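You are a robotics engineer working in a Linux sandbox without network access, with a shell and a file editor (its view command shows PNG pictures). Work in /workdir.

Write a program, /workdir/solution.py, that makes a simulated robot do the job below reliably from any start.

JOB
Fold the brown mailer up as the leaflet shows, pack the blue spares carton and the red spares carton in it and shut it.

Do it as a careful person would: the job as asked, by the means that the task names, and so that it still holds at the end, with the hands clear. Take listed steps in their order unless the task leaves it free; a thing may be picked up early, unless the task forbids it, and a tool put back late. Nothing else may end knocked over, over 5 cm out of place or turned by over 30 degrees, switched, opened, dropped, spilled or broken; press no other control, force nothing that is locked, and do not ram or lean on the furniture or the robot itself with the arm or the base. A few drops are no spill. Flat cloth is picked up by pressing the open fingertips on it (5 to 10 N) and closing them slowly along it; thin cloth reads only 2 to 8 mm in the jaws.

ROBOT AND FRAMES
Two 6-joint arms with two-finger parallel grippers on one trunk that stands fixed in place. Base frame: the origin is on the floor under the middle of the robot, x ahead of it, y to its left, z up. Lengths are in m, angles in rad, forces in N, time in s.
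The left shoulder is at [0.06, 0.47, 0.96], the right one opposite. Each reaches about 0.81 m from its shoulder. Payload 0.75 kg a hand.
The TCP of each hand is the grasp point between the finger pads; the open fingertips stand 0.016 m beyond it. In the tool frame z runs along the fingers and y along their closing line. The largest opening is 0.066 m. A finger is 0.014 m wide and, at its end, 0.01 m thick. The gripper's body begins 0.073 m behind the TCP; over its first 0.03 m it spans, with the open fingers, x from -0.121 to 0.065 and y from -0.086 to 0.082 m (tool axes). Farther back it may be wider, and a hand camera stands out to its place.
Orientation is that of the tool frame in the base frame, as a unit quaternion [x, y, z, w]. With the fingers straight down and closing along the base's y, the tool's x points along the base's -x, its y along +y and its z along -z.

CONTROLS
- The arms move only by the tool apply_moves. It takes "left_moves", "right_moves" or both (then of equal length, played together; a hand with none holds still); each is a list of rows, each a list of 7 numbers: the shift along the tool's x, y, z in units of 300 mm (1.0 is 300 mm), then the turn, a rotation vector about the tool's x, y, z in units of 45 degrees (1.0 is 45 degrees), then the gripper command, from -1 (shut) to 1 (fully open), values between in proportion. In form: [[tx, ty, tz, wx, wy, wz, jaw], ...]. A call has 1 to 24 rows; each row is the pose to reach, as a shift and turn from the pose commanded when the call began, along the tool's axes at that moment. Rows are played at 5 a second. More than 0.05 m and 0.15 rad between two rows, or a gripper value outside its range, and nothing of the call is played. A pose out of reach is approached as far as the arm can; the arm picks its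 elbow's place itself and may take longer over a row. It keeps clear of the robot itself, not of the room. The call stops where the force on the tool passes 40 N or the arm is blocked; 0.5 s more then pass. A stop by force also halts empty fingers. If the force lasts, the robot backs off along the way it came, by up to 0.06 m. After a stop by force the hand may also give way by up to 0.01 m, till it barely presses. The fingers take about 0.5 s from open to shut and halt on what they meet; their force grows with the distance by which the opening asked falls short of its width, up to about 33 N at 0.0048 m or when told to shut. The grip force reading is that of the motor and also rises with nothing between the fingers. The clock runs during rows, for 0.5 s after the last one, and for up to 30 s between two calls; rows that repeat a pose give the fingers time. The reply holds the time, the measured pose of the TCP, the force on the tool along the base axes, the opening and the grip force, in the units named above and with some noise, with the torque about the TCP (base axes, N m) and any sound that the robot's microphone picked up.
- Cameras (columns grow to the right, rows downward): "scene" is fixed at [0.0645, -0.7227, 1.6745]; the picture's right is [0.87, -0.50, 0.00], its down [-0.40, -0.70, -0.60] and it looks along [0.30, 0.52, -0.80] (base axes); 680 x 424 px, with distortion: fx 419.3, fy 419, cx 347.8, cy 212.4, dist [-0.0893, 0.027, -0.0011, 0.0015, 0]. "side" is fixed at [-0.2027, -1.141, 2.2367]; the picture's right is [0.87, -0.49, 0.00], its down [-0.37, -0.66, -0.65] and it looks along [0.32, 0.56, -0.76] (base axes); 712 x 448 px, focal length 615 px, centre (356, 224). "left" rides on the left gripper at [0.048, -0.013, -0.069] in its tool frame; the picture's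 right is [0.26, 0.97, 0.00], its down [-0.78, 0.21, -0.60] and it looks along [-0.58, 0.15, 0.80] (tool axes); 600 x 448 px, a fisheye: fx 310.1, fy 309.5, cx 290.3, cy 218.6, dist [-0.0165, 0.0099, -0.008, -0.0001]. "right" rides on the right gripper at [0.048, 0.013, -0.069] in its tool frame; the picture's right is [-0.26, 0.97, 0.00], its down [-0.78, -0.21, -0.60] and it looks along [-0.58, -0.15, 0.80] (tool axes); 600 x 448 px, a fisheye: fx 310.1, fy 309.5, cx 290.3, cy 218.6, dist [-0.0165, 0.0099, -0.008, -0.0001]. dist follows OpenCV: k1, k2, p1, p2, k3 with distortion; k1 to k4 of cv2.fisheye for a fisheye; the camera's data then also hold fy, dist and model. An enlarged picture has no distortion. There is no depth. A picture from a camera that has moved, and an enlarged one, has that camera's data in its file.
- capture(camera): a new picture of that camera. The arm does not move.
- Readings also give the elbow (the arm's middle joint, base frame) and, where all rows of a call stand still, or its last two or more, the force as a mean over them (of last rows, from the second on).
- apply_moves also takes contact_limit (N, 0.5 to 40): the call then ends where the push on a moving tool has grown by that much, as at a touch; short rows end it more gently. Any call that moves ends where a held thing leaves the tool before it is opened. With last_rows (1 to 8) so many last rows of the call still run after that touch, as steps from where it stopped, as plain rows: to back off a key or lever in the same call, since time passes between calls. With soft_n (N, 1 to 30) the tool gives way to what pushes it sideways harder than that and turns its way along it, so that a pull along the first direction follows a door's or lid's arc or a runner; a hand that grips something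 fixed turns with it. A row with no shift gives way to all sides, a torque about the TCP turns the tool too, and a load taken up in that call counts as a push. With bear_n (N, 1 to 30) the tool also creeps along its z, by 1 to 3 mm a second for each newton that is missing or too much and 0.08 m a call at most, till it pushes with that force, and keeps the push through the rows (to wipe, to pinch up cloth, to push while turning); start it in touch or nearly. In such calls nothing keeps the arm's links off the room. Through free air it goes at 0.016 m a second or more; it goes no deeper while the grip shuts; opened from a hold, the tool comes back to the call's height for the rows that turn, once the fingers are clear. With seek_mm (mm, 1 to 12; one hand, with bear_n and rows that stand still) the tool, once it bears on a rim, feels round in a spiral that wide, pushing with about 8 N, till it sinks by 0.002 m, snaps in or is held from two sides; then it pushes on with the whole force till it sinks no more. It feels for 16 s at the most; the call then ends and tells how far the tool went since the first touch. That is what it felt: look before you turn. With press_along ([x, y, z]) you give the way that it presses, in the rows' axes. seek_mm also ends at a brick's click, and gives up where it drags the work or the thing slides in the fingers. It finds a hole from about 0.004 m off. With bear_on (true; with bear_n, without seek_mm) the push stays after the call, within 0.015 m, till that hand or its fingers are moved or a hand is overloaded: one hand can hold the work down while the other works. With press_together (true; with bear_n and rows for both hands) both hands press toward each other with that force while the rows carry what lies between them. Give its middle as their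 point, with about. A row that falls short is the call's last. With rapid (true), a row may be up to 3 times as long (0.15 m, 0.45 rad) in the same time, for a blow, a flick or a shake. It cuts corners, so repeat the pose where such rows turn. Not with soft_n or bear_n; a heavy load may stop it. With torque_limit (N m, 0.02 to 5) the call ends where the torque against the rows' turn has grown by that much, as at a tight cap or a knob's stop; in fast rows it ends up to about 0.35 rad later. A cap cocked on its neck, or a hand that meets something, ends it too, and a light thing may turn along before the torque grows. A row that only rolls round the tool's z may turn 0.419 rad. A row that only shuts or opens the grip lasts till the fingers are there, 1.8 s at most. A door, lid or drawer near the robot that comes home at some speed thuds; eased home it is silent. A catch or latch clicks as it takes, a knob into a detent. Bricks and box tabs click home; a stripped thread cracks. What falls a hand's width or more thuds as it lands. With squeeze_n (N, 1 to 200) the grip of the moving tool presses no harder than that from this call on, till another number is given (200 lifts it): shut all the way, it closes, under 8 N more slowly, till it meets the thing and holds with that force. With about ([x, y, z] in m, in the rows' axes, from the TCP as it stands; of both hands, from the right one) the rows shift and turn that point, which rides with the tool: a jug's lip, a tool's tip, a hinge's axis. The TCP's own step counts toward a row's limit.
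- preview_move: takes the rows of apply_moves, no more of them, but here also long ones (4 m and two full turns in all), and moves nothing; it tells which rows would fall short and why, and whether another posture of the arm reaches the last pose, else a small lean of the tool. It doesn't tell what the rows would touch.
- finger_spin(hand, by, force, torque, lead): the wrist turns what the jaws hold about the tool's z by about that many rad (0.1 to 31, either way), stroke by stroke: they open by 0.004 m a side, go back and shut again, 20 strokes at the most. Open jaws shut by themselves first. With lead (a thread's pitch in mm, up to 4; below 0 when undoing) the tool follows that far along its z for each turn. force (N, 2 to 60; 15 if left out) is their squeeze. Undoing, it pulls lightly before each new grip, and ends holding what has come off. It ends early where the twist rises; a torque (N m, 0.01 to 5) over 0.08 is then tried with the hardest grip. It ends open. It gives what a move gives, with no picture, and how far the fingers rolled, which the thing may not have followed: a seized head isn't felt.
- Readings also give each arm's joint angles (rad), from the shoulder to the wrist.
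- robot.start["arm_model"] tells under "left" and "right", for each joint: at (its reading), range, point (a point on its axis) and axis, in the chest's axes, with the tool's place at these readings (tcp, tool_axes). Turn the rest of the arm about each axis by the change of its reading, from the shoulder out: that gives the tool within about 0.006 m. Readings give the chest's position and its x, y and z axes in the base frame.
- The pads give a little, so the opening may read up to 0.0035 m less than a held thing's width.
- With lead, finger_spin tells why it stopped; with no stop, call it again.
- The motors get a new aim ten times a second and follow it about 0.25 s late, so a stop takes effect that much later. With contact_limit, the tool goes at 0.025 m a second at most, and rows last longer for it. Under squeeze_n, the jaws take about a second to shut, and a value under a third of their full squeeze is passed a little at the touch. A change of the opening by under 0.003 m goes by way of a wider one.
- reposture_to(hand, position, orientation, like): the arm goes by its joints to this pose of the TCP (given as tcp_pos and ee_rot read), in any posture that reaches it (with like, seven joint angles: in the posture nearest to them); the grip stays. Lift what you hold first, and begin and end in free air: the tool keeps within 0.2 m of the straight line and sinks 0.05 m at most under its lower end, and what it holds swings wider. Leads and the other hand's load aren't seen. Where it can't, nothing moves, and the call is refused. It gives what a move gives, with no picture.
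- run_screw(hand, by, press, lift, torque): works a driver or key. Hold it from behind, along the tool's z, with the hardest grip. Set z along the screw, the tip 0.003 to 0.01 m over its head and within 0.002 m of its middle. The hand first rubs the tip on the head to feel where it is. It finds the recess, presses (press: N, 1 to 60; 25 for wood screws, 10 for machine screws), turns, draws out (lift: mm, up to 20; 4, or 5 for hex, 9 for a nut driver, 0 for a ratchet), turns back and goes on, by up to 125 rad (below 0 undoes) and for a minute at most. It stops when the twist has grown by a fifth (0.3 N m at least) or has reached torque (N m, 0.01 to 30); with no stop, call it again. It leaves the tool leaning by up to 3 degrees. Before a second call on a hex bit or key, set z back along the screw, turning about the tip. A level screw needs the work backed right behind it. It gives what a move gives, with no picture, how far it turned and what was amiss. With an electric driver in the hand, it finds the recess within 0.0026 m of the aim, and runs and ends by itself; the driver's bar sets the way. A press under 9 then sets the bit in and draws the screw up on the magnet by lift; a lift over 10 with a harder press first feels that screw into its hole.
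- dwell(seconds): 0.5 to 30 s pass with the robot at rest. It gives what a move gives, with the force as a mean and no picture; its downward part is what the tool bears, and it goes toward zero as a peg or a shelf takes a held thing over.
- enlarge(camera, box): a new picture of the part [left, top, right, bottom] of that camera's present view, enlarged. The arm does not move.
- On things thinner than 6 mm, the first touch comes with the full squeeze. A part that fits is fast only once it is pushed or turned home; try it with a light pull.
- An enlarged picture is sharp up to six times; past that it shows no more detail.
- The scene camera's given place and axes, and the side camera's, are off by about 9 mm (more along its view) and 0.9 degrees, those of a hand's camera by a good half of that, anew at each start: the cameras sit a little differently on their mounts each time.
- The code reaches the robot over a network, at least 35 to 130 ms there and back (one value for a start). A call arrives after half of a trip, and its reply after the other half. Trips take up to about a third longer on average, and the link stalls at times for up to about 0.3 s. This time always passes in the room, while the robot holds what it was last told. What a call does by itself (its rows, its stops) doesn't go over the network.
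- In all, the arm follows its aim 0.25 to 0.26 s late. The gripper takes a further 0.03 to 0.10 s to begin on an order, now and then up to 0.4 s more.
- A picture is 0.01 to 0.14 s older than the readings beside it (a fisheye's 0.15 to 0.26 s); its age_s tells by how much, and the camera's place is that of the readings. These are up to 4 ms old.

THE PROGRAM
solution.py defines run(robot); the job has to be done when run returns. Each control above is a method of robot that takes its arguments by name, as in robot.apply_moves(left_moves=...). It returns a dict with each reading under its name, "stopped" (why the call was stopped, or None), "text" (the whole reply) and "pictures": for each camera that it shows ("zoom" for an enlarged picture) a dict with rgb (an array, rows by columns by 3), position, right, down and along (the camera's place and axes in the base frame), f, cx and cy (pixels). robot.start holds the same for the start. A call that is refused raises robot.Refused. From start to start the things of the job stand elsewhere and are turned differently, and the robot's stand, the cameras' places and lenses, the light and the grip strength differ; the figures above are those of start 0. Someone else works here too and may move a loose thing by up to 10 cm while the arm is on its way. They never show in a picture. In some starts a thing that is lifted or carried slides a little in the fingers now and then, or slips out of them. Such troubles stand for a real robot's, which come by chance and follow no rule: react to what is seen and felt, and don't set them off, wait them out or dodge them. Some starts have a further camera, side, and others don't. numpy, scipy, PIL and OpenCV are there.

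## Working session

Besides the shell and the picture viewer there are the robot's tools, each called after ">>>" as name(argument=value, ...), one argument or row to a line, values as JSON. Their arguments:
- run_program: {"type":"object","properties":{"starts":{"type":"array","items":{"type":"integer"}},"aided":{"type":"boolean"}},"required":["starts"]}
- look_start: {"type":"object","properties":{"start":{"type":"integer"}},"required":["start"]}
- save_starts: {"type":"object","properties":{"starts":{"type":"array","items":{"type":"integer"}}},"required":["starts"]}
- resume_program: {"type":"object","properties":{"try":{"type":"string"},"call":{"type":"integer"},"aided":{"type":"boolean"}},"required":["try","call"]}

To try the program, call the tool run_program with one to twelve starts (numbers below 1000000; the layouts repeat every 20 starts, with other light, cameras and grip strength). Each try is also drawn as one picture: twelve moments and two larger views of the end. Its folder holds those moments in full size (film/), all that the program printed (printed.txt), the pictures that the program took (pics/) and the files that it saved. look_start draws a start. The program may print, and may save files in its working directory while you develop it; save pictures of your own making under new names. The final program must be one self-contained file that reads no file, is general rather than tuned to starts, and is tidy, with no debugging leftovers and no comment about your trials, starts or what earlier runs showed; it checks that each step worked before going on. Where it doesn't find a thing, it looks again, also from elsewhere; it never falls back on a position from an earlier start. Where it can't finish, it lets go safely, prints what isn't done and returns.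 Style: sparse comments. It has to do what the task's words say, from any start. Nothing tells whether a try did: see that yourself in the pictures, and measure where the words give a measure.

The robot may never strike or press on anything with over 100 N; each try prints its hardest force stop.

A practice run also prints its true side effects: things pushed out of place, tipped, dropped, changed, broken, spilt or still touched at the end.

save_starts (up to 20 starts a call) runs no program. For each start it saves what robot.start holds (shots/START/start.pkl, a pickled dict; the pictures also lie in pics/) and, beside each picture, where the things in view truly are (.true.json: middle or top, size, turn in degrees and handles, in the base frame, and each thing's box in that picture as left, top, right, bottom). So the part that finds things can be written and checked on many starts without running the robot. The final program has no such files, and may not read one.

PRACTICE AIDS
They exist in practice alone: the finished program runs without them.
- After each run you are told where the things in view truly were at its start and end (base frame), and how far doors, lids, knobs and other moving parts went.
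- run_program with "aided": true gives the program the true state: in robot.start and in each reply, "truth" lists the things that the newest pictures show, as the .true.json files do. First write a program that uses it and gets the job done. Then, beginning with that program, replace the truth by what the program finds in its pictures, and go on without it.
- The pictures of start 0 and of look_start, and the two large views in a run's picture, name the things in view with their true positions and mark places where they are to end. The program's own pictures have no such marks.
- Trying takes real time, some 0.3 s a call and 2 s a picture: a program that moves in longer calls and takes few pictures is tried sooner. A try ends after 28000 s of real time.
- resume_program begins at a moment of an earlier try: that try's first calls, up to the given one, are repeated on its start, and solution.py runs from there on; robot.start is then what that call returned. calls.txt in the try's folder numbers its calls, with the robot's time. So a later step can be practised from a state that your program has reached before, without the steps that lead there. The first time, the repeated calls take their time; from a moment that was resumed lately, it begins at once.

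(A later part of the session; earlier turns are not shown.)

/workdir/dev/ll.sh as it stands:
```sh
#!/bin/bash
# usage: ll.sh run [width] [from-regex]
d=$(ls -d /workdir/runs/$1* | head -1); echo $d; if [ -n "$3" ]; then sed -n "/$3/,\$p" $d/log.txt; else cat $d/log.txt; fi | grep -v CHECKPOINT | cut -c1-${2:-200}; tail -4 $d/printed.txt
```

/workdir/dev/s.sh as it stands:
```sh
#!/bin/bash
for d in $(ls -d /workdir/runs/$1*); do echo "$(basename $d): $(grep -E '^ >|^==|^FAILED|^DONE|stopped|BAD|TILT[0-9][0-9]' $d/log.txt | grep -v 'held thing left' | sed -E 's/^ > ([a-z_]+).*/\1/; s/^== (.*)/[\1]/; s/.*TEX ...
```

>>> run_program(
  starts=[208,212,216,217,205,207],
)

```text
start 208: the program ran to its end; ended at 1239 s after 547 calls; force stops 0; side effects: none; picture: runs/066_start208/film.png
truly, at the start (base frame, m): brown mailer middle [0.347, 0.131, 0.741], turned -118.0 degrees; blue spares carton middle [0.654, 0.114, 0.748], turned 162.0 degrees; brown mailer inside top [0.351, 0.129, 0.743], turned -118.0 degrees; red spares carton middle [0.64, -0.075, 0.748], turned 78.0 degrees; brown mailer left inner wall middle [0.435, 0.295, 0.741], turned to -0.0 degrees (shut 90.0, open 0.0); brown mailer left wall top middle [0.42, 0.267, 0.741], turned to -0.0 degrees (shut 90.0, open 0.0); brown mailer left front ear middle [0.331, 0.267, 0.741], turned to -0.0 degrees (shut 90.0, open 0.0); brown mailer left outer wall middle [0.405, 0.239, 0.741], turned to -0.0 degrees (shut 90.0, open 0.0); brown mailer left back ear middle [0.47, 0.193, 0.741], turned to 0.0 degrees (shut 90.0, open 0.0); wing jig middle [0.539, -0.57, 0.763], turned -90.0 degrees; brown mailer front wall middle [0.276, 0.169, 0.741], turned to 0.0 degrees (shut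 90.0, open 0.0); brown mailer back wall middle [0.418, 0.093, 0.741], turned to -0.0 degrees (shut 90.0, open 0.0); brown mailer left lid wing middle [0.537, 0.146, 0.741], turned to 0.0 degrees (shut 90.0, open 0.0); folded orange t-shirt middle [0.385, 0.595, 0.771], turned -89.0 degrees; brown mailer lid middle [0.488, 0.056, 0.741], turned to -0.0 degrees (shut 90.0, open 0.0); folded orange t-shirt middle [0.393, 0.599, 0.75], turned -91.0 degrees
truly, at the end (base frame, m): brown mailer middle [0.365, 0.045, 0.741], turned -87.0 degrees; blue spares carton middle [0.36, 0.012, 0.751], turned -176.0 degrees; brown mailer inside top [0.369, 0.045, 0.743], turned -87.0 degrees; red spares carton middle [0.356, 0.08, 0.751], turned 3.0 degrees; brown mailer right wall top middle [0.37, -0.046, 0.8], turned to 80.6 degrees (shut 90.0, open 0.0); brown mailer right outer wall middle [0.371, -0.049, 0.771], turned to 89.6 degrees (shut 90.0, open 0.0); brown mailer right inner wall middle [0.37, -0.042, 0.772], turned to 98.6 degrees (shut 90.0, open 0.0); brown mailer right front ear middle [0.338, -0.047, 0.772], turned to 89.4 degrees (shut 90.0, open 0.0); brown mailer right lid wing middle [0.371, -0.032, 0.777], turned to 103.3 degrees (shut 90.0, open 0.0); brown mailer left wall top middle [0.36, 0.135, 0.8], turned to 82.0 degrees (shut 90.0, open 0.0); brown mailer right back ear middle [0.399, -0.044, 0.769], turned to 89.5 degrees (shut 90.0, open 0.0); brown mailer left outer wall middle [0.36, 0.138, 0.771], turned to 89.6 degrees (shut 90.0, open 0.0); brown mailer left front ear middle [0.327, 0.133, 0.772], turned to 89.5 degrees (shut 90.0, open 0.0); brown mailer left inner wall middle [0.36, 0.131, 0.772], turned to 97.2 degrees (shut 90.0, open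 0.0); brown mailer left lid wing middle [0.362, 0.123, 0.776], turned to 99.9 degrees (shut 90.0, open 0.0); brown mailer left back ear middle [0.388, 0.136, 0.769], turned to 89.5 degrees (shut 90.0, open 0.0)
truly, parts that move: brown mailer left inner wall turns from 90 (shut) to 0 (open) degrees: -0 at the start, -0 to 108.5 on the way, 97.2 at the end; brown mailer left wall top turns from 90 (shut) to 0 (open) degrees: -0 at the start, -0.4 to 90.4 on the way, 82 at the end; brown mailer left front ear turns from 90 (shut) to 0 (open) degrees: -0 at the start, -27.9 to 167.1 on the way, 89.5 at the end; brown mailer left outer wall turns from 90 (shut) to 0 (open) degrees: -0 at the start, -0 to 90.6 on the way, 89.6 at the end; brown mailer left back ear turns from 90 (shut) to 0 (open) degrees: 0 at the start, -20.6 to 165 on the way, 89.5 at the end; brown mailer front wall turns from 90 (shut) to 0 (open) degrees: 0 at the start, 0 to 147 on the way, 82.6 at the end; brown mailer back wall turns from 90 (shut) to 0 (open) degrees: -0 at the start, -0 to 145.4 on the way, 91.3 at the end; brown mailer left lid wing turns from 90 (shut) to 0 (open) degrees: 0 at the start, 0 to 172 on the way, 99.9 at the end

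start 212: the program ran to its end; ended at 937 s after 420 calls; force stops 0; side effects: none; picture: runs/066_start212/film.png
truly, at the start (base frame, m): brown mailer middle [0.404, 0.207, 0.741], turned -94.0 degrees; blue spares carton middle [0.524, -0.103, 0.748], turned -101.0 degrees; brown mailer inside top [0.408, 0.206, 0.743], turned -94.0 degrees; red spares carton middle [0.569, 0.001, 0.748], turned 134.0 degrees; wing jig middle [0.539, -0.62, 0.763], turned -90.0 degrees; brown mailer left front ear middle [0.333, 0.324, 0.741], turned to -0.0 degrees (shut 90.0, open 0.0); brown mailer left outer wall middle [0.413, 0.329, 0.741], turned to -0.0 degrees (shut 90.0, open 0.0); brown mailer front wall middle [0.324, 0.212, 0.741], turned to 0.0 degrees (shut 90.0, open 0.0); brown mailer left wall top middle [0.415, 0.361, 0.741], turned to -0.0 degrees (shut 90.0, open 0.0); brown mailer left inner wall middle [0.418, 0.392, 0.741], turned to -0.0 degrees (shut 90.0, open 0.0); brown mailer left back ear middle [0.491, 0.313, 0.741], turned to 0.0 degrees (shut 90.0, open 0.0); brown mailer back wall middle [0.484, 0.201, 0.741], turned to -0.0 degrees (shut 90.0, open 0.0); brown mailer right front ear middle [0.317, 0.1, 0.741], turned to -0.0 degrees (shut 90.0, open 0.0); brown mailer right outer wall middle [0.395, 0.084, 0.741], turned to -0.0 degrees (shut 90.0, open 0.0); brown mailer left lid wing middle [0.571, 0.298, 0.741], turned to 0.0 degrees (shut 90.0, open 0.0); brown mailer lid middle [0.563, 0.195, 0.741], turned to -0.0 degrees (shut 90.0, open 0.0)
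truly, at the end (base frame, m): brown mailer middle [0.369, 0.07, 0.741], turned -89.0 degrees; blue spares carton middle [0.355, 0.101, 0.751], turned 178.0 degrees; brown mailer inside top [0.373, 0.07, 0.743], turned -89.0 degrees; red spares carton middle [0.357, 0.036, 0.751], turned 2.0 degrees; brown mailer left wall top middle [0.366, 0.16, 0.8], turned to 80.7 degrees (shut 90.0, open 0.0); brown mailer right wall top middle [0.371, -0.02, 0.8], turned to 81.3 degrees (shut 90.0, open 0.0); brown mailer left outer wall middle [0.366, 0.163, 0.771], turned to 89.6 degrees (shut 90.0, open 0.0); brown mailer right outer wall middle [0.371, -0.024, 0.771], turned to 89.6 degrees (shut 90.0, open 0.0); brown mailer left front ear middle [0.335, 0.159, 0.771], turned to 89.4 degrees (shut 90.0, open 0.0); brown mailer left inner wall middle [0.366, 0.156, 0.772], turned to 98.5 degrees (shut 90.0, open 0.0); brown mailer right inner wall middle [0.371, -0.017, 0.772], turned to 97.9 degrees (shut 90.0, open 0.0); brown mailer left lid wing middle [0.367, 0.148, 0.776], turned to 100.0 degrees (shut 90.0, open 0.0); brown mailer right front ear middle [0.34, -0.021, 0.771], turned to 89.4 degrees (shut 90.0, open 0.0); brown mailer right lid wing middle [0.371, -0.007, 0.777], turned to 103.3 degrees (shut 90.0, open 0.0); brown mailer right back ear middle [0.399, -0.02, 0.769], turned to 89.5 degrees (shut 90.0, open 0.0); brown mailer left back ear middle [0.395, 0.161, 0.769], turned to 89.5 degrees (shut 90.0, open 0.0)
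truly, parts that move: brown mailer left front ear turns from 90 (shut) to 0 (open) degrees: -0 at the start, -35.7 to 170.7 on the way, 89.4 at the end; brown mailer left outer wall turns from 90 (shut) to 0 (open) degrees: -0 at the start, -1 to 90.7 on the way, 89.6 at the end; brown mailer front wall turns from 90 (shut) to 0 (open) degrees: 0 at the start, 0 to 148.8 on the way, 85.7 at the end; brown mailer left wall top turns from 90 (shut) to 0 (open) degrees: -0 at the start, -0.5 to 90 on the way, 80.7 at the end; brown mailer left inner wall turns from 90 (shut) to 0 (open) degrees: -0 at the start, -0 to 101.7 on the way, 98.5 at the end; brown mailer left back ear turns from 90 (shut) to 0 (open) degrees: 0 at the start, -22.4 to 167.9 on the way, 89.5 at the end; brown mailer back wall turns from 90 (shut) to 0 (open) degrees: -0 at the start, -0 to 146 on the way, 91.3 at the end; brown mailer right front ear turns from 90 (shut) to 0 (open) degrees: -0 at the start, -35.7 to 171.6 on the way, 89.4 at the end

start 216: the program ran to its end; ended at 955 s after 449 calls; force stops 0; side effects: none; picture: runs/066_start216/film.png
truly, at the start (base frame, m): brown mailer middle [0.316, 0.06, 0.741], turned -82.0 degrees; blue spares carton middle [0.68, -0.157, 0.748], turned -30.0 degrees; brown mailer inside top [0.32, 0.061, 0.743], turned -82.0 degrees; red spares carton middle [0.618, -0.054, 0.748], turned 175.0 degrees; brown mailer back wall middle [0.395, 0.072, 0.741], turned to -0.0 degrees (shut 90.0, open 0.0); wing jig middle [0.539, -0.67, 0.763], turned -90.0 degrees; brown mailer left outer wall middle [0.298, 0.181, 0.741], turned to -0.0 degrees (shut 90.0, open 0.0); brown mailer left back ear middle [0.377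, 0.183, 0.741], turned to 0.0 degrees (shut 90.0, open 0.0); brown mailer front wall middle [0.236, 0.048, 0.741], turned to 0.0 degrees (shut 90.0, open 0.0); brown mailer left wall top middle [0.293, 0.213, 0.741], turned to -0.0 degrees (shut 90.0, open 0.0); brown mailer left front ear middle [0.221, 0.16, 0.741], turned to -0.0 degrees (shut 90.0, open 0.0); brown mailer lid middle [0.473, 0.083, 0.741], turned to -0.0 degrees (shut 90.0, open 0.0); brown mailer left lid wing middle [0.459, 0.185, 0.741], turned to 0.0 degrees (shut 90.0, open 0.0); brown mailer left inner wall middle [0.288, 0.244, 0.741], turned to -0.0 degrees (shut 90.0, open 0.0); brown mailer right back ear middle [0.41, -0.04, 0.741], turned to 0.0 degrees (shut 90.0, open 0.0); brown mailer right outer wall middle [0.333, -0.061, 0.741], turned to -0.0 degrees (shut 90.0, open 0.0)
truly, at the end (base frame, m): brown mailer middle [0.365, 0.076, 0.741], turned -89.0 degrees; blue spares carton middle [0.353, 0.107, 0.751], turned 1.0 degrees; brown mailer inside top [0.369, 0.076, 0.743], turned -89.0 degrees; red spares carton middle [0.357, 0.044, 0.751], turned -179.0 degrees; brown mailer left wall top middle [0.364, 0.166, 0.8], turned to 81.7 degrees (shut 90.0, open 0.0); brown mailer right wall top middle [0.366, -0.014, 0.8], turned to 81.0 degrees (shut 90.0, open 0.0); brown mailer left outer wall middle [0.363, 0.169, 0.771], turned to 89.6 degrees (shut 90.0, open 0.0); brown mailer left front ear middle [0.331, 0.166, 0.772], turned to 89.4 degrees (shut 90.0, open 0.0); brown mailer left inner wall middle [0.364, 0.162, 0.772], turned to 97.5 degrees (shut 90.0, open 0.0); brown mailer left lid wing middle [0.365, 0.154, 0.776], turned to 99.9 degrees (shut 90.0, open 0.0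); brown mailer right outer wall middle [0.366, -0.018, 0.771], turned to 89.6 degrees (shut 90.0, open 0.0); brown mailer left back ear middle [0.392, 0.167, 0.769], turned to 89.5 degrees (shut 90.0, open 0.0); brown mailer right inner wall middle [0.366, -0.01, 0.772], turned to 98.2 degrees (shut 90.0, open 0.0); brown mailer right front ear middle [0.334, -0.015, 0.772], turned to 89.4 degrees (shut 90.0, open 0.0); brown mailer right lid wing middle [0.367, -0.001, 0.777], turned to 103.3 degrees (shut 90.0, open 0.0); brown mailer right back ear middle [0.395, -0.014, 0.769], turned to 89.5 degrees (shut 90.0, open 0.0)
truly, parts that move: brown mailer back wall turns from 90 (shut) to 0 (open) degrees: -0 at the start, -0 to 146.4 on the way, 91.3 at the end; brown mailer left outer wall turns from 90 (shut) to 0 (open) degrees: -0 at the start, -0 to 90.6 on the way, 89.6 at the end; brown mailer left back ear turns from 90 (shut) to 0 (open) degrees: 0 at the start, -23.4 to 161.9 on the way, 89.5 at the end; brown mailer front wall turns from 90 (shut) to 0 (open) degrees: 0 at the start, 0 to 146.7 on the way, 82.6 at the end; brown mailer left wall top turns from 90 (shut) to 0 (open) degrees: -0 at the start, -0.6 to 86.7 on the way, 81.7 at the end; brown mailer left front ear turns from 90 (shut) to 0 (open) degrees: -0 at the start, -27.9 to 169.7 on the way, 89.4 at the end; brown mailer lid turns from 90 (shut) to 0 (open) degrees: -0 at the start, -0 to 91.4 on the way, 91.3 at the end; brown mailer left lid wing turns from 90 (shut) to 0 (open) degrees: 0 at the start, 0 to 172 on the way, 99.9 at the end

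start 217: the program ran to its end; ended at 1147 s after 511 calls; force stops 1, the hardest at 40 N; side effects: none; picture: runs/066_start217/film.png
truly, at the start (base frame, m): brown mailer middle [0.37, 0.008, 0.741], turned 47.0 degrees; blue spares carton middle [0.591, -0.102, 0.748], turned -75.0 degrees; brown mailer inside top [0.368, 0.011, 0.743], turned 47.0 degrees; red spares carton middle [0.666, -0.18, 0.748], turned 34.0 degrees; brown mailer back wall middle [0.311, 0.063, 0.741], turned to -0.0 degrees (shut 90.0, open 0.0); brown mailer right back ear middle [0.389, 0.144, 0.741], turned to 0.0 degrees (shut 90.0, open 0.0); brown mailer lid middle [0.254, 0.117, 0.741], turned to -0.0 degrees (shut 90.0, open 0.0); brown mailer right lid wing middle [0.324, 0.192, 0.741], turned to 0.0 degrees (shut 90.0, open 0.0); brown mailer right outer wall middle [0.454, 0.098, 0.741], turned to -0.0 degrees (shut 90.0, open 0.0); brown mailer right wall top middle [0.476, 0.121, 0.741], turned to -0.0 degrees (shut 90.0, open 0.0); brown mailer left back ear middle [0.236, -0.02, 0.741], turned to 0.0 degrees (shut 90.0, open 0.0); brown mailer tuck flap middle [0.199, 0.168, 0.741], turned to -0.0 degrees (shut 90.0, open 0.0); brown mailer left lid wing middle [0.183, 0.041, 0.741], turned to 0.0 degrees (shut 90.0, open 0.0); brown mailer right inner wall middle [0.497, 0.144, 0.741], turned to -0.0 degrees (shut 90.0, open 0.0); brown mailer front wall middle [0.429, -0.047, 0.741], turned to 0.0 degrees (shut 90.0, open 0.0); brown mailer right front ear middle [0.505, 0.036, 0.741], turned to -0.0 degrees (shut 90.0, open 0.0)
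truly, at the end (base frame, m): brown mailer middle [0.266, 0.052, 0.741], turned -103.0 degrees; blue spares carton middle [0.259, 0.094, 0.751], turned 163.0 degrees; brown mailer inside top [0.27, 0.051, 0.743], turned -103.0 degrees; red spares carton middle [0.251, 0.009, 0.751], turned -12.0 degrees; brown mailer left lid wing middle [0.281, 0.129, 0.813], turned to 99.6 degrees (shut 90.0, open 0.0); brown mailer right lid wing middle [0.247, -0.023, 0.813], turned to 103.2 degrees (shut 90.0, open 0.0); brown mailer right wall top middle [0.246, -0.036, 0.8], turned to 85.9 degrees (shut 90.0, open 0.0); brown mailer left wall top middle [0.286, 0.14, 0.8], turned to 81.5 degrees (shut 90.0, open 0.0); brown mailer right back ear middle [0.274, -0.042, 0.769], turned to 90.0 degrees (shut 90.0, open 0.0); brown mailer right outer wall middle [0.245, -0.04, 0.771], turned to 89.6 degrees (shut 90.0, open 0.0); brown mailer left outer wall middle [0.286, 0.143, 0.771], turned to 89.6 degrees (shut 90.0, open 0.0); brown mailer right inner wall middle [0.247, -0.033, 0.772], turned to 93.4 degrees (shut 90.0, open 0.0); brown mailer left inner wall middle [0.285, 0.136, 0.772], turned to 97.7 degrees (shut 90.0, open 0.0); brown mailer left front ear middle [0.256, 0.146, 0.77], turned to 89.4 degrees (shut 90.0, open 0.0); brown mailer left back ear middle [0.313, 0.133, 0.769], turned to 89.5 degrees (shut 90.0, open 0.0); brown mailer right front ear middle [0.217, -0.03, 0.77], turned to 90.0 degrees (shut 90.0, open 0.0)
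truly, parts that move: brown mailer back wall turns from 90 (shut) to 0 (open) degrees: -0 at the start, -0 to 147.4 on the way, 91.3 at the end; brown mailer right back ear turns from 90 (shut) to 0 (open) degrees: 0 at the start, -26.2 to 166.3 on the way, 90 at the end; brown mailer lid turns from 90 (shut) to 0 (open) degrees: -0 at the start, -0 to 86.5 on the way, 52.1 at the end; brown mailer right lid wing turns from 90 (shut) to 0 (open) degrees: 0 at the start, 0 to 172 on the way, 103.2 at the end; brown mailer right outer wall turns from 90 (shut) to 0 (open) degrees: -0 at the start, -0.7 to 90.6 on the way, 89.6 at the end; brown mailer right wall top turns from 90 (shut) to 0 (open) degrees: -0 at the start, -0.5 to 96 on the way, 85.9 at the end; brown mailer left back ear turns from 90 (shut) to 0 (open) degrees: 0 at the start, -26.2 to 162.6 on the way, 89.5 at the end; brown mailer tuck flap turns from 90 (shut) to 0 (open) degrees: -0 at the start, -28.1 to 11.4 on the way, -11.4 at the end
FAILED shut the lid would not stay shut

start 205: the program ran to its end; ended at 1013 s after 477 calls; force stops 0; side effects: none; picture: runs/066_start205/film.png
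truly, at the start (base frame, m): brown mailer middle [0.338, 0.092, 0.741], turned -92.0 degrees; blue spares carton middle [0.583, -0.126, 0.748], turned -164.0 degrees; brown mailer inside top [0.342, 0.091, 0.743], turned -92.0 degrees; red spares carton middle [0.487, -0.104, 0.748], turned 35.0 degrees; wing jig middle [0.539, -0.62, 0.763], turned -90.0 degrees; brown mailer front wall middle [0.258, 0.095, 0.741], turned to 0.0 degrees (shut 90.0, open 0.0); brown mailer left front ear middle [0.264, 0.207, 0.741], turned to -0.0 degrees (shut 90.0, open 0.0); brown mailer right front ear middle [0.255, -0.018, 0.741], turned to -0.0 degrees (shut 90.0, open 0.0); brown mailer left outer wall middle [0.343, 0.214, 0.741], turned to -0.0 degrees (shut 90.0, open 0.0); brown mailer back wall middle [0.419, 0.089, 0.741], turned to -0.0 degrees (shut 90.0, open 0.0); brown mailer right outer wall middle [0.334, -0.031, 0.741], turned to -0.0 degrees (shut 90.0, open 0.0); brown mailer left wall top middle [0.344, 0.246, 0.741], turned to -0.0 degrees (shut 90.0, open 0.0); brown mailer left back ear middle [0.422, 0.201, 0.741], turned to 0.0 degrees (shut 90.0, open 0.0); brown mailer right wall top middle [0.333, -0.063, 0.741], turned to -0.0 degrees (shut 90.0, open 0.0); brown mailer left inner wall middle [0.345, 0.278, 0.741], turned to -0.0 degrees (shut 90.0, open 0.0); brown mailer right back ear middle [0.413, -0.024, 0.741], turned to 0.0 degrees (shut 90.0, open 0.0)
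truly, at the end (base frame, m): brown mailer middle [0.397, 0.121, 0.741], turned -108.0 degrees; blue spares carton middle [0.394, 0.154, 0.751], turned 163.0 degrees; brown mailer inside top [0.401, 0.119, 0.743], turned -108.0 degrees; red spares carton middle [0.377, 0.092, 0.751], turned -18.0 degrees; brown mailer right lid wing middle [0.377, 0.046, 0.828], turned to 103.4 degrees (shut 90.0, open 0.0); brown mailer left lid wing middle [0.424, 0.194, 0.828], turned to 99.7 degrees (shut 90.0, open 0.0); brown mailer right wall top middle [0.369, 0.035, 0.8], turned to 85.0 degrees (shut 90.0, open 0.0); brown mailer left wall top middle [0.424, 0.206, 0.8], turned to 80.0 degrees (shut 90.0, open 0.0); brown mailer right outer wall middle [0.368, 0.032, 0.771], turned to 89.6 degrees (shut 90.0, open 0.0); brown mailer right front ear middle [0.341, 0.044, 0.77], turned to 90.0 degrees (shut 90.0, open 0.0); brown mailer right inner wall middle [0.371, 0.038, 0.772], turned to 94.2 degrees (shut 90.0, open 0.0); brown mailer left outer wall middle [0.425, 0.21, 0.771], turned to 89.6 degrees (shut 90.0, open 0.0); brown mailer left front ear middle [0.396, 0.215, 0.77], turned to 89.4 degrees (shut 90.0, open 0.0); brown mailer left inner wall middle [0.423, 0.203, 0.772], turned to 99.1 degrees (shut 90.0, open 0.0); brown mailer right back ear middle [0.396, 0.026, 0.769], turned to 90.1 degrees (shut 90.0, open 0.0); brown mailer left back ear middle [0.451, 0.198, 0.769], turned to 89.5 degrees (shut 90.0, open 0.0)
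truly, parts that move: brown mailer front wall turns from 90 (shut) to 0 (open) degrees: 0 at the start, 0 to 146.7 on the way, 88.8 at the end; brown mailer left front ear turns from 90 (shut) to 0 (open) degrees: -0 at the start, -27.9 to 168 on the way, 89.4 at the end; brown mailer right front ear turns from 90 (shut) to 0 (open) degrees: -0 at the start, -27.9 to 169.6 on the way, 90 at the end; brown mailer left outer wall turns from 90 (shut) to 0 (open) degrees: -0 at the start, -0.2 to 90.7 on the way, 89.6 at the end; brown mailer back wall turns from 90 (shut) to 0 (open) degrees: -0 at the start, -0 to 144.9 on the way, 91.3 at the end; brown mailer right outer wall turns from 90 (shut) to 0 (open) degrees: -0 at the start, -0.8 to 90.8 on the way, 89.6 at the end; brown mailer left wall top turns from 90 (shut) to 0 (open) degrees: -0 at the start, -0.5 to 90.2 on the way, 80 at the end; brown mailer left back ear turns from 90 (shut) to 0 (open) degrees: 0 at the start, -19.5 to 165.1 on the way, 89.5 at the end
FAILED shut the right wing could not be folded

start 207: the program ran to its end; ended at 953 s after 417 calls; force stops 0; side effects: none; picture: runs/066_start207/film.png
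truly, at the start (base frame, m): brown mailer middle [0.308, 0.064, 0.741], turned -84.0 degrees; blue spares carton middle [0.46, -0.127, 0.748], turned 41.0 degrees; brown mailer inside top [0.312, 0.064, 0.743], turned -84.0 degrees; red spares carton middle [0.559, -0.122, 0.748], turned -5.0 degrees; brown mailer back wall middle [0.388, 0.072, 0.741], turned to -0.0 degrees (shut 90.0, open 0.0); brown mailer left back ear middle [0.375, 0.184, 0.741], turned to 0.0 degrees (shut 90.0, open 0.0); brown mailer left outer wall middle [0.295, 0.186, 0.741], turned to -0.0 degrees (shut 90.0, open 0.0); brown mailer left wall top middle [0.292, 0.218, 0.741], turned to -0.0 degrees (shut 90.0, open 0.0); brown mailer front wall middle [0.228, 0.055, 0.741], turned to -0.0 degrees (shut 90.0, open 0.0); brown mailer lid middle [0.467, 0.081, 0.741], turned to -0.0 degrees (shut 90.0, open 0.0); brown mailer left lid wing middle [0.456, 0.183, 0.741], turned to 0.0 degrees (shut 90.0, open 0.0); brown mailer left front ear middle [0.218, 0.167, 0.741], turned to -0.0 degrees (shut 90.0, open 0.0); brown mailer left inner wall middle [0.289, 0.249, 0.741], turned to -0.0 degrees (shut 90.0, open 0.0); brown mailer right back ear middle [0.398, -0.04, 0.741], turned to 0.0 degrees (shut 90.0, open 0.0); brown mailer right inner wall middle [0.327, -0.121, 0.741], turned to -0.0 degrees (shut 90.0, open 0.0); brown mailer right outer wall middle [0.321, -0.058, 0.741], turned to -0.0 degrees (shut 90.0, open 0.0)
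truly, at the end (base frame, m): brown mailer middle [0.377, 0.069, 0.741], turned -90.0 degrees; blue spares carton middle [0.367, 0.103, 0.751], turned 1.0 degrees; brown mailer inside top [0.381, 0.069, 0.743], turned -90.0 degrees; red spares carton middle [0.368, 0.035, 0.751], turned 0.0 degrees; brown mailer left wall top middle [0.377, 0.159, 0.8], turned to 80.8 degrees (shut 90.0, open 0.0); brown mailer right wall top middle [0.377, -0.021, 0.8], turned to 82.6 degrees (shut 90.0, open 0.0); brown mailer left outer wall middle [0.377, 0.163, 0.771], turned to 89.6 degrees (shut 90.0, open 0.0); brown mailer left front ear middle [0.344, 0.159, 0.772], turned to 89.4 degrees (shut 90.0, open 0.0); brown mailer left inner wall middle [0.377, 0.155, 0.772], turned to 98.4 degrees (shut 90.0, open 0.0); brown mailer left lid wing middle [0.378, 0.147, 0.776], turned to 100.3 degrees (shut 90.0, open 0.0); brown mailer right outer wall middle [0.377, -0.025, 0.771], turned to 89.6 degrees (shut 90.0, open 0.0); brown mailer right front ear middle [0.344, -0.021, 0.772], turned to 89.4 degrees (shut 90.0, open 0.0); brown mailer left back ear middle [0.405, 0.159, 0.769], turned to 89.5 degrees (shut 90.0, open 0.0); brown mailer right inner wall middle [0.377, -0.017, 0.772], turned to 96.6 degrees (shut 90.0, open 0.0); brown mailer right lid wing middle [0.378, -0.008, 0.777], turned to 103.3 degrees (shut 90.0, open 0.0); brown mailer right back ear middle [0.405, -0.021, 0.769], turned to 89.5 degrees (shut 90.0, open 0.0)
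truly, parts that move: brown mailer back wall turns from 90 (shut) to 0 (open) degrees: -0 at the start, -0 to 145.8 on the way, 91.3 at the end; brown mailer left back ear turns from 90 (shut) to 0 (open) degrees: 0 at the start, -21.9 to 163.3 on the way, 89.5 at the end; brown mailer left outer wall turns from 90 (shut) to 0 (open) degrees: -0 at the start, -0.1 to 90.7 on the way, 89.6 at the end; brown mailer left wall top turns from 90 (shut) to 0 (open) degrees: -0 at the start, -0.4 to 90.5 on the way, 80.8 at the end; brown mailer front wall turns from 90 (shut) to 0 (open) degrees: -0 at the start, -0 to 146.9 on the way, 82.7 at the end; brown mailer lid turns from 90 (shut) to 0 (open) degrees: -0 at the start, -1.1 to 91.4 on the way, 91.3 at the end; brown mailer left lid wing turns from 90 (shut) to 0 (open) degrees: 0 at the start, 0 to 172 on the way, 100.3 at the end; brown mailer left front ear turns from 90 (shut) to 0 (open) degrees: -0 at the start, -27.9 to 168.5 on the way, 89.4 at the end
```

```bash
cd /workdir; dev/s.sh 066; for s in 217 205; do dev/ll.sh 066_start$s 170 '== turn_in_wing' | sed -E 's/ g [0-9.None]+ *$//' | head -48; done
```

```text
066_start205:  [get_ready] [start_back] drag slide_to drag lift_lid*2 [raise_front] drag lift_front*2 fold_front [raise_back] fold_back [turn_in_ears] shift fold_ear*4 [square_ends] right_wall*2 [lock_right] shift lift_side roll_side pinch_side [lock_left] lift_side roll_side pinch_side [pack] shift stow*2 [turn_in_wing] shift fold_wing [shut] fold_wing tuck_in*2 fold_wing*4 FAILED the right wing could not be folded t 1002.7
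066_start207:  [get_ready] slide_to [start_back] drag*2 lift_lid*2 [raise_front] drag lift_front*2 fold_front [raise_back] fold_back [turn_in_ears] shift fold_ear*4 [square_ends] right_wall*2 [lock_right] shift lift_side roll_side pinch_side [lock_left] lift_side roll_side pinch_side [pack] shift stow*2 [turn_in_wing] shift fold_wing [shut] fold_wing tuck_in shut_lid DONE t 952.8 calls 417
066_start208:  [get_ready] slide_to*2 [start_back] drag*2 lift_lid [raise_front] drag lift_front*2 fold_front [raise_back] fold_back [turn_in_ears] shift fold_ear*4 [square_ends] right_wall*2 [lock_right] slide_to*2 shift lift_side roll_side pinch_side [lock_left] lift_side roll_side pinch_side [pack] slide_to shift slide_to stow shift slide_to*3 shift stow slide_to stow [turn_in_wing] shift fold_wing [shut] fold_wing tuck_in shut_lid DONE t 1238.6 calls 547
066_start212:  [get_ready] slide_to [start_back] drag*2 lift_lid*2 [raise_front] drag lift_front fold_front [raise_back] fold_back [turn_in_ears] shift fold_ear*4 [square_ends] right_wall*2 [lock_right] shift lift_side roll_side pinch_side [lock_left] lift_side roll_side pinch_side [pack] shift stow slide_to stow [turn_in_wing] shift fold_wing [shut] fold_wing tuck_in shut_lid DONE t 936.9 calls 420
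066_start216:  [get_ready] slide_to*2 [start_back] drag*2 lift_lid [raise_front] drag lift_front fold_front [raise_back] fold_back [turn_in_ears] shift fold_ear*4 [square_ends] right_wall*2 [lock_right] lift_side roll_side pinch_side [lock_left] shift lift_side*2 roll_side pinch_side [pack] shift slide_to stow slide_to stow [turn_in_wing] shift fold_wing [shut] fold_wing tuck_in shut_lid DONE t 954.6 calls 449
066_start217:  [get_ready] [start_back] drag <30 stopped in row 21 (left hand): the force on the tool passed i> drag*4 lift_lid*2 [raise_front] drag lift_front fold_front [raise_back] fold_back [turn_in_ears] shift fold_ear*4 [square_ends] right_wall*2 [lock_right] lift_side roll_side pinch_side [lock_left] lift_side*2 roll_side pinch_side [pack] shift slide_to stow slide_to stow [turn_in_wing] shift fold_wing [shut] fold_wing tuck_in*2 shut_lid*3 BAD:o129 shut_lid FAILED the lid would not stay shut t 1134.7
/workdir/runs/066_start217
== turn_in_wing
 > shift [375.0, 60.0, 139.6]
## o104 394 OK 0.75 at [371, 58, 9] moved [-4, -2, 1]  B=86 Lid=9
## o105 398 OK 0.82 at [371, 58, 9] moved [0, -1, 0]  B=85 Lid=10
 > fold_wing 1
   w106 wing l [45.3, 73.3, 124.6] e [1.6, -0.8, 9.5] w 49.8
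   w107 wing flat l [43.1, 54.5, 128.0] e [-0.8, 0.5, 6.8] w 5.2
## o108 410 OK 0.73 at [373, 57, 8] moved [2, -1, -1]  B=89 Lid=10 lW=101
== shut
## o109 415 OK 0.71 at [373, 57, 8] moved [0, 1, 0]  B=89 Lid=9 lW=101
   detour left [320.8, 252.2, 914.7]
   detour left [315.3, 61.5, 891.1]
## o110 419 OK 0.69 at [371, 58, 7] moved [-2, 1, -1]  B=86 Lid=15 lW=99
 > fold_wing -1
   w111 wing r [45.3, -77.8, 114.6] e [4.2, -3.6, -0.1] w 49.6
   w112 wing flat r [44.0, -60.3, 117.5] e [3.1, -6.3, -3.3] w 6.3
   detour left [315.3, 61.5, 891.1]
   detour left [326.2, 254.0, 914.7]
## o113 430 OK 0.81 at [369, 62, 5] moved [-2, 4, -2]  B=92 Lid=34 lW=102 rW=172
 > tuck_in 1 118
   w114 tuck l [19.4, -30.5, 153.2] e [10.3, 1.4, 25.7] w 60.0
    holder r [2.5, -47.7, 105.4] e [-12.2, 6.3, -4.5] w 5.5
   w115 in l [5.0, -24.4, 100.0] e [16.7, 3.3, 15.3] w 60.0
    holder r [-22.7, -44.0, 78.5] e [-16.9, 10.0, -5.8] w 6.2
## o116 441 OK 0.83 at [354, 73, 4] moved [-15, 11, -1]  B=91 Lid=70 T=13 lW=107 rW=172
## o117 445 OK 0.82 at [353, 79, 2] moved [-1, 6, -2]  B=92 Lid=41 T=13 lW=102 rW=172
 > tuck_in 1 118
   w118 tuck l [12.1, -30.4, 135.1] e [10.8, 0.7, 17.7] w 60.2
    holder r [-8.5, -47.9, 95.7] e [-16.5, 6.1, -8.6] w 6.5
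   w119 in l [4.7, -23.0, 99.4] e [16.4, 4.7, 14.7] w 60.2
    holder r [-25.7, -45.9, 77.3] e [-19.9, 8.1, -7.0] w 6.1
## o120 456 OK 0.66 at [340, 91, -1] moved [-14, 11, -3]  B=91 Lid=72 T=109 lW=104 rW=172
 > shut_lid 1
   w121 free l [-18.7, -1.6, 94.8] e [-2.1, -5.6, 8.9] w 0.1
   w122 down l [-30.3, 2.1, 65.8] e [-0.4, -1.8, 4.5] w 0.1
## o123 469 OK 0.52 at [287, 39, -24] moved [-52, -51, -23]  B=92 Lid=51 T=89 lW=104 rW=98
 > shut_lid 1
   w124 free l [-2.5, 0.9, 124.1] e [-0.1, -3.5, 12.9] w 0.0
   w125 down l [-27.6, 5.8, 67.1] e [2.4, 1.9, 5.9] w 0.0
## o126 480 OK 0.57 at [280, 46, -20] moved [-7, 7, 4]  B=90 Lid=53 T=96 lW=102 rW=99
 > shut_lid 1
   w127 free l [-3.0, 0.6, 122.4] e [0.1, -3.8, 12.2] w 0.1
   w128 down l [-24.4, 1.7, 71.7] e [5.5, -2.2, 10.5] w 0.1
## o129 491 BAD 0.47 at [280, 46, -20] moved [0, 0, 0]  B=90 Lid=90 T=90 lW=102 rW=101
## o130 495 OK 0.60 at [270, 51, -14] moved [-10, 5, 5]  B=89 Lid=90 T=79 lW=128 rW=123
 > shut_lid 1
   w131 free l [-28.2, -2.0, 77.7] e [-0.1, -5.9, 13.9] w 0.2
/workdir/runs/066_start205
== turn_in_wing
 > shift [375.0, 60.0, 139.6]
## o092 352 OK 0.75 at [374, 60, 8] moved [-1, 0, 0]  B=84
## o093 356 OK 0.78 at [373, 60, 8] moved [0, 0, 0]  B=84
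 > fold_wing 1
   w094 wing l [44.7, 72.3, 123.4] e [1.0, -1.8, 8.2] w 49.5
   w095 wing flat l [41.9, 53.2, 126.8] e [-2.0, -0.8, 5.6] w 6.2
## o096 368 OK 0.69 at [375, 57, 7] moved [2, -3, -1]  B=91 lW=101
== shut
## o097 373 OK 0.70 at [375, 59, 7] moved [0, 2, 0]  B=92 lW=101
## o098 377 OK 0.71 at [375, 59, 6] moved [-1, 0, -1]  B=88 Lid=7 T=-5 lW=100
 > fold_wing -1
   w099 wing r [48.4, -78.2, 114.9] e [4.7, -4.1, -0.2] w 49.6
   w100 wing flat r [46.3, -59.9, 117.5] e [2.5, -5.9, -3.7] w 5.8
## o101 388 OK 0.80 at [373, 65, 6] moved [-1, 6, 0]  B=93 Lid=34 lW=102 rW=172
 > tuck_in 1 118
   w102 tuck l [2.7, -38.2, 142.9] e [-4.7, -6.4, 17.3] w 61.2
    holder r [16.9, -57.3, 104.9] e [3.6, -3.3, -3.9] w 4.8
   w103 in l [-17.8, -36.2, 97.7] e [-6.1, -8.5, 13.1] w 61.2
    holder r [0.1, -58.7, 80.6] e [6.0, -4.7, -3.7] w 4.8
## o104 399 OK 0.70 at [381, 69, 1] moved [8, 4, -5]  B=91 Lid=69 T=43 lW=102 rW=172
## o105 403 OK 0.70 at [384, 78, -4] moved [3, 8, -5]  B=91 Lid=39 T=44 lW=101 rW=172
 > tuck_in 1 118
   w106 tuck l [-0.1, -37.8, 133.8] e [-4.6, -6.3, 11.9] w 61.2
    holder r [10.8, -56.5, 102.5] e [0.1, -2.5, -4.3] w 4.8
   w107 in l [-14.4, -33.6, 94.9] e [-2.7, -5.9, 10.3] w 61.2
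    holder r [-0.9, -57.1, 81.2] e [5.0, -3.1, -3.2] w 4.7
## o108 414 OK 0.71 at [396, 80, -14] moved [11, 2, -9]  B=92 Lid=68 T=53 lW=97 rW=172
   w109 STOPPED a pose is out of reach of the right arm l [-18.0, 194.9, 182.1] e [2.0, -5.1, 7.1] w 65.5
   detour left [423.7, 273.4, 922.7]
   detour right [376.8, 20.9, 819.7]
## o110 427 OK 0.65 at [376, 102, -24] moved [-20, 23, -10]  B=93 Lid=35 T=24 lW=102 rW=178
 > fold_wing -1
   w111 wing r [18.1, -74.5, 105.9] e [0.8, -0.4, 1.6] w 49.7
   w112 wing flat r [13.5, -53.4, 108.9] e [-1.0, 0.6, -0.8] w 0.1
## o113 438 OK 0.71 at [400, 125, -17] moved [25, 23, 7]  B=91 Lid=36 T=40 lW=102 rW=100
 > fold_wing -1
   w114 STOPPED a pose is out of reach of the right arm l [-22.9, 150.9, 177.8] e [0.7, -2.5, 2.8] w 65.5
   detour left [423.0, 276.2, 918.4]
   detour right [301.1, -79.5, 914.9]
## o115 449 OK 0.69 at [402, 126, -17] moved [1, 1, 0]  B=93 Lid=33 T=53 lW=102 rW=98
 > fold_wing -1
   w116 STOPPED a pose is out of reach of the right arm l [-19.7, 196.7, 181.6] e [2.1, -1.8, 6.6] w 65.5
   detour left [441.8, 319.9, 922.2]
   detour right [324.1, -61.8, 916.0]
## o117 460 OK 0.73 at [402, 126, -17] moved [0, -1, 0]  B=93 Lid=33 T=53 lW=101 rW=99
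 > fold_wing -1
```

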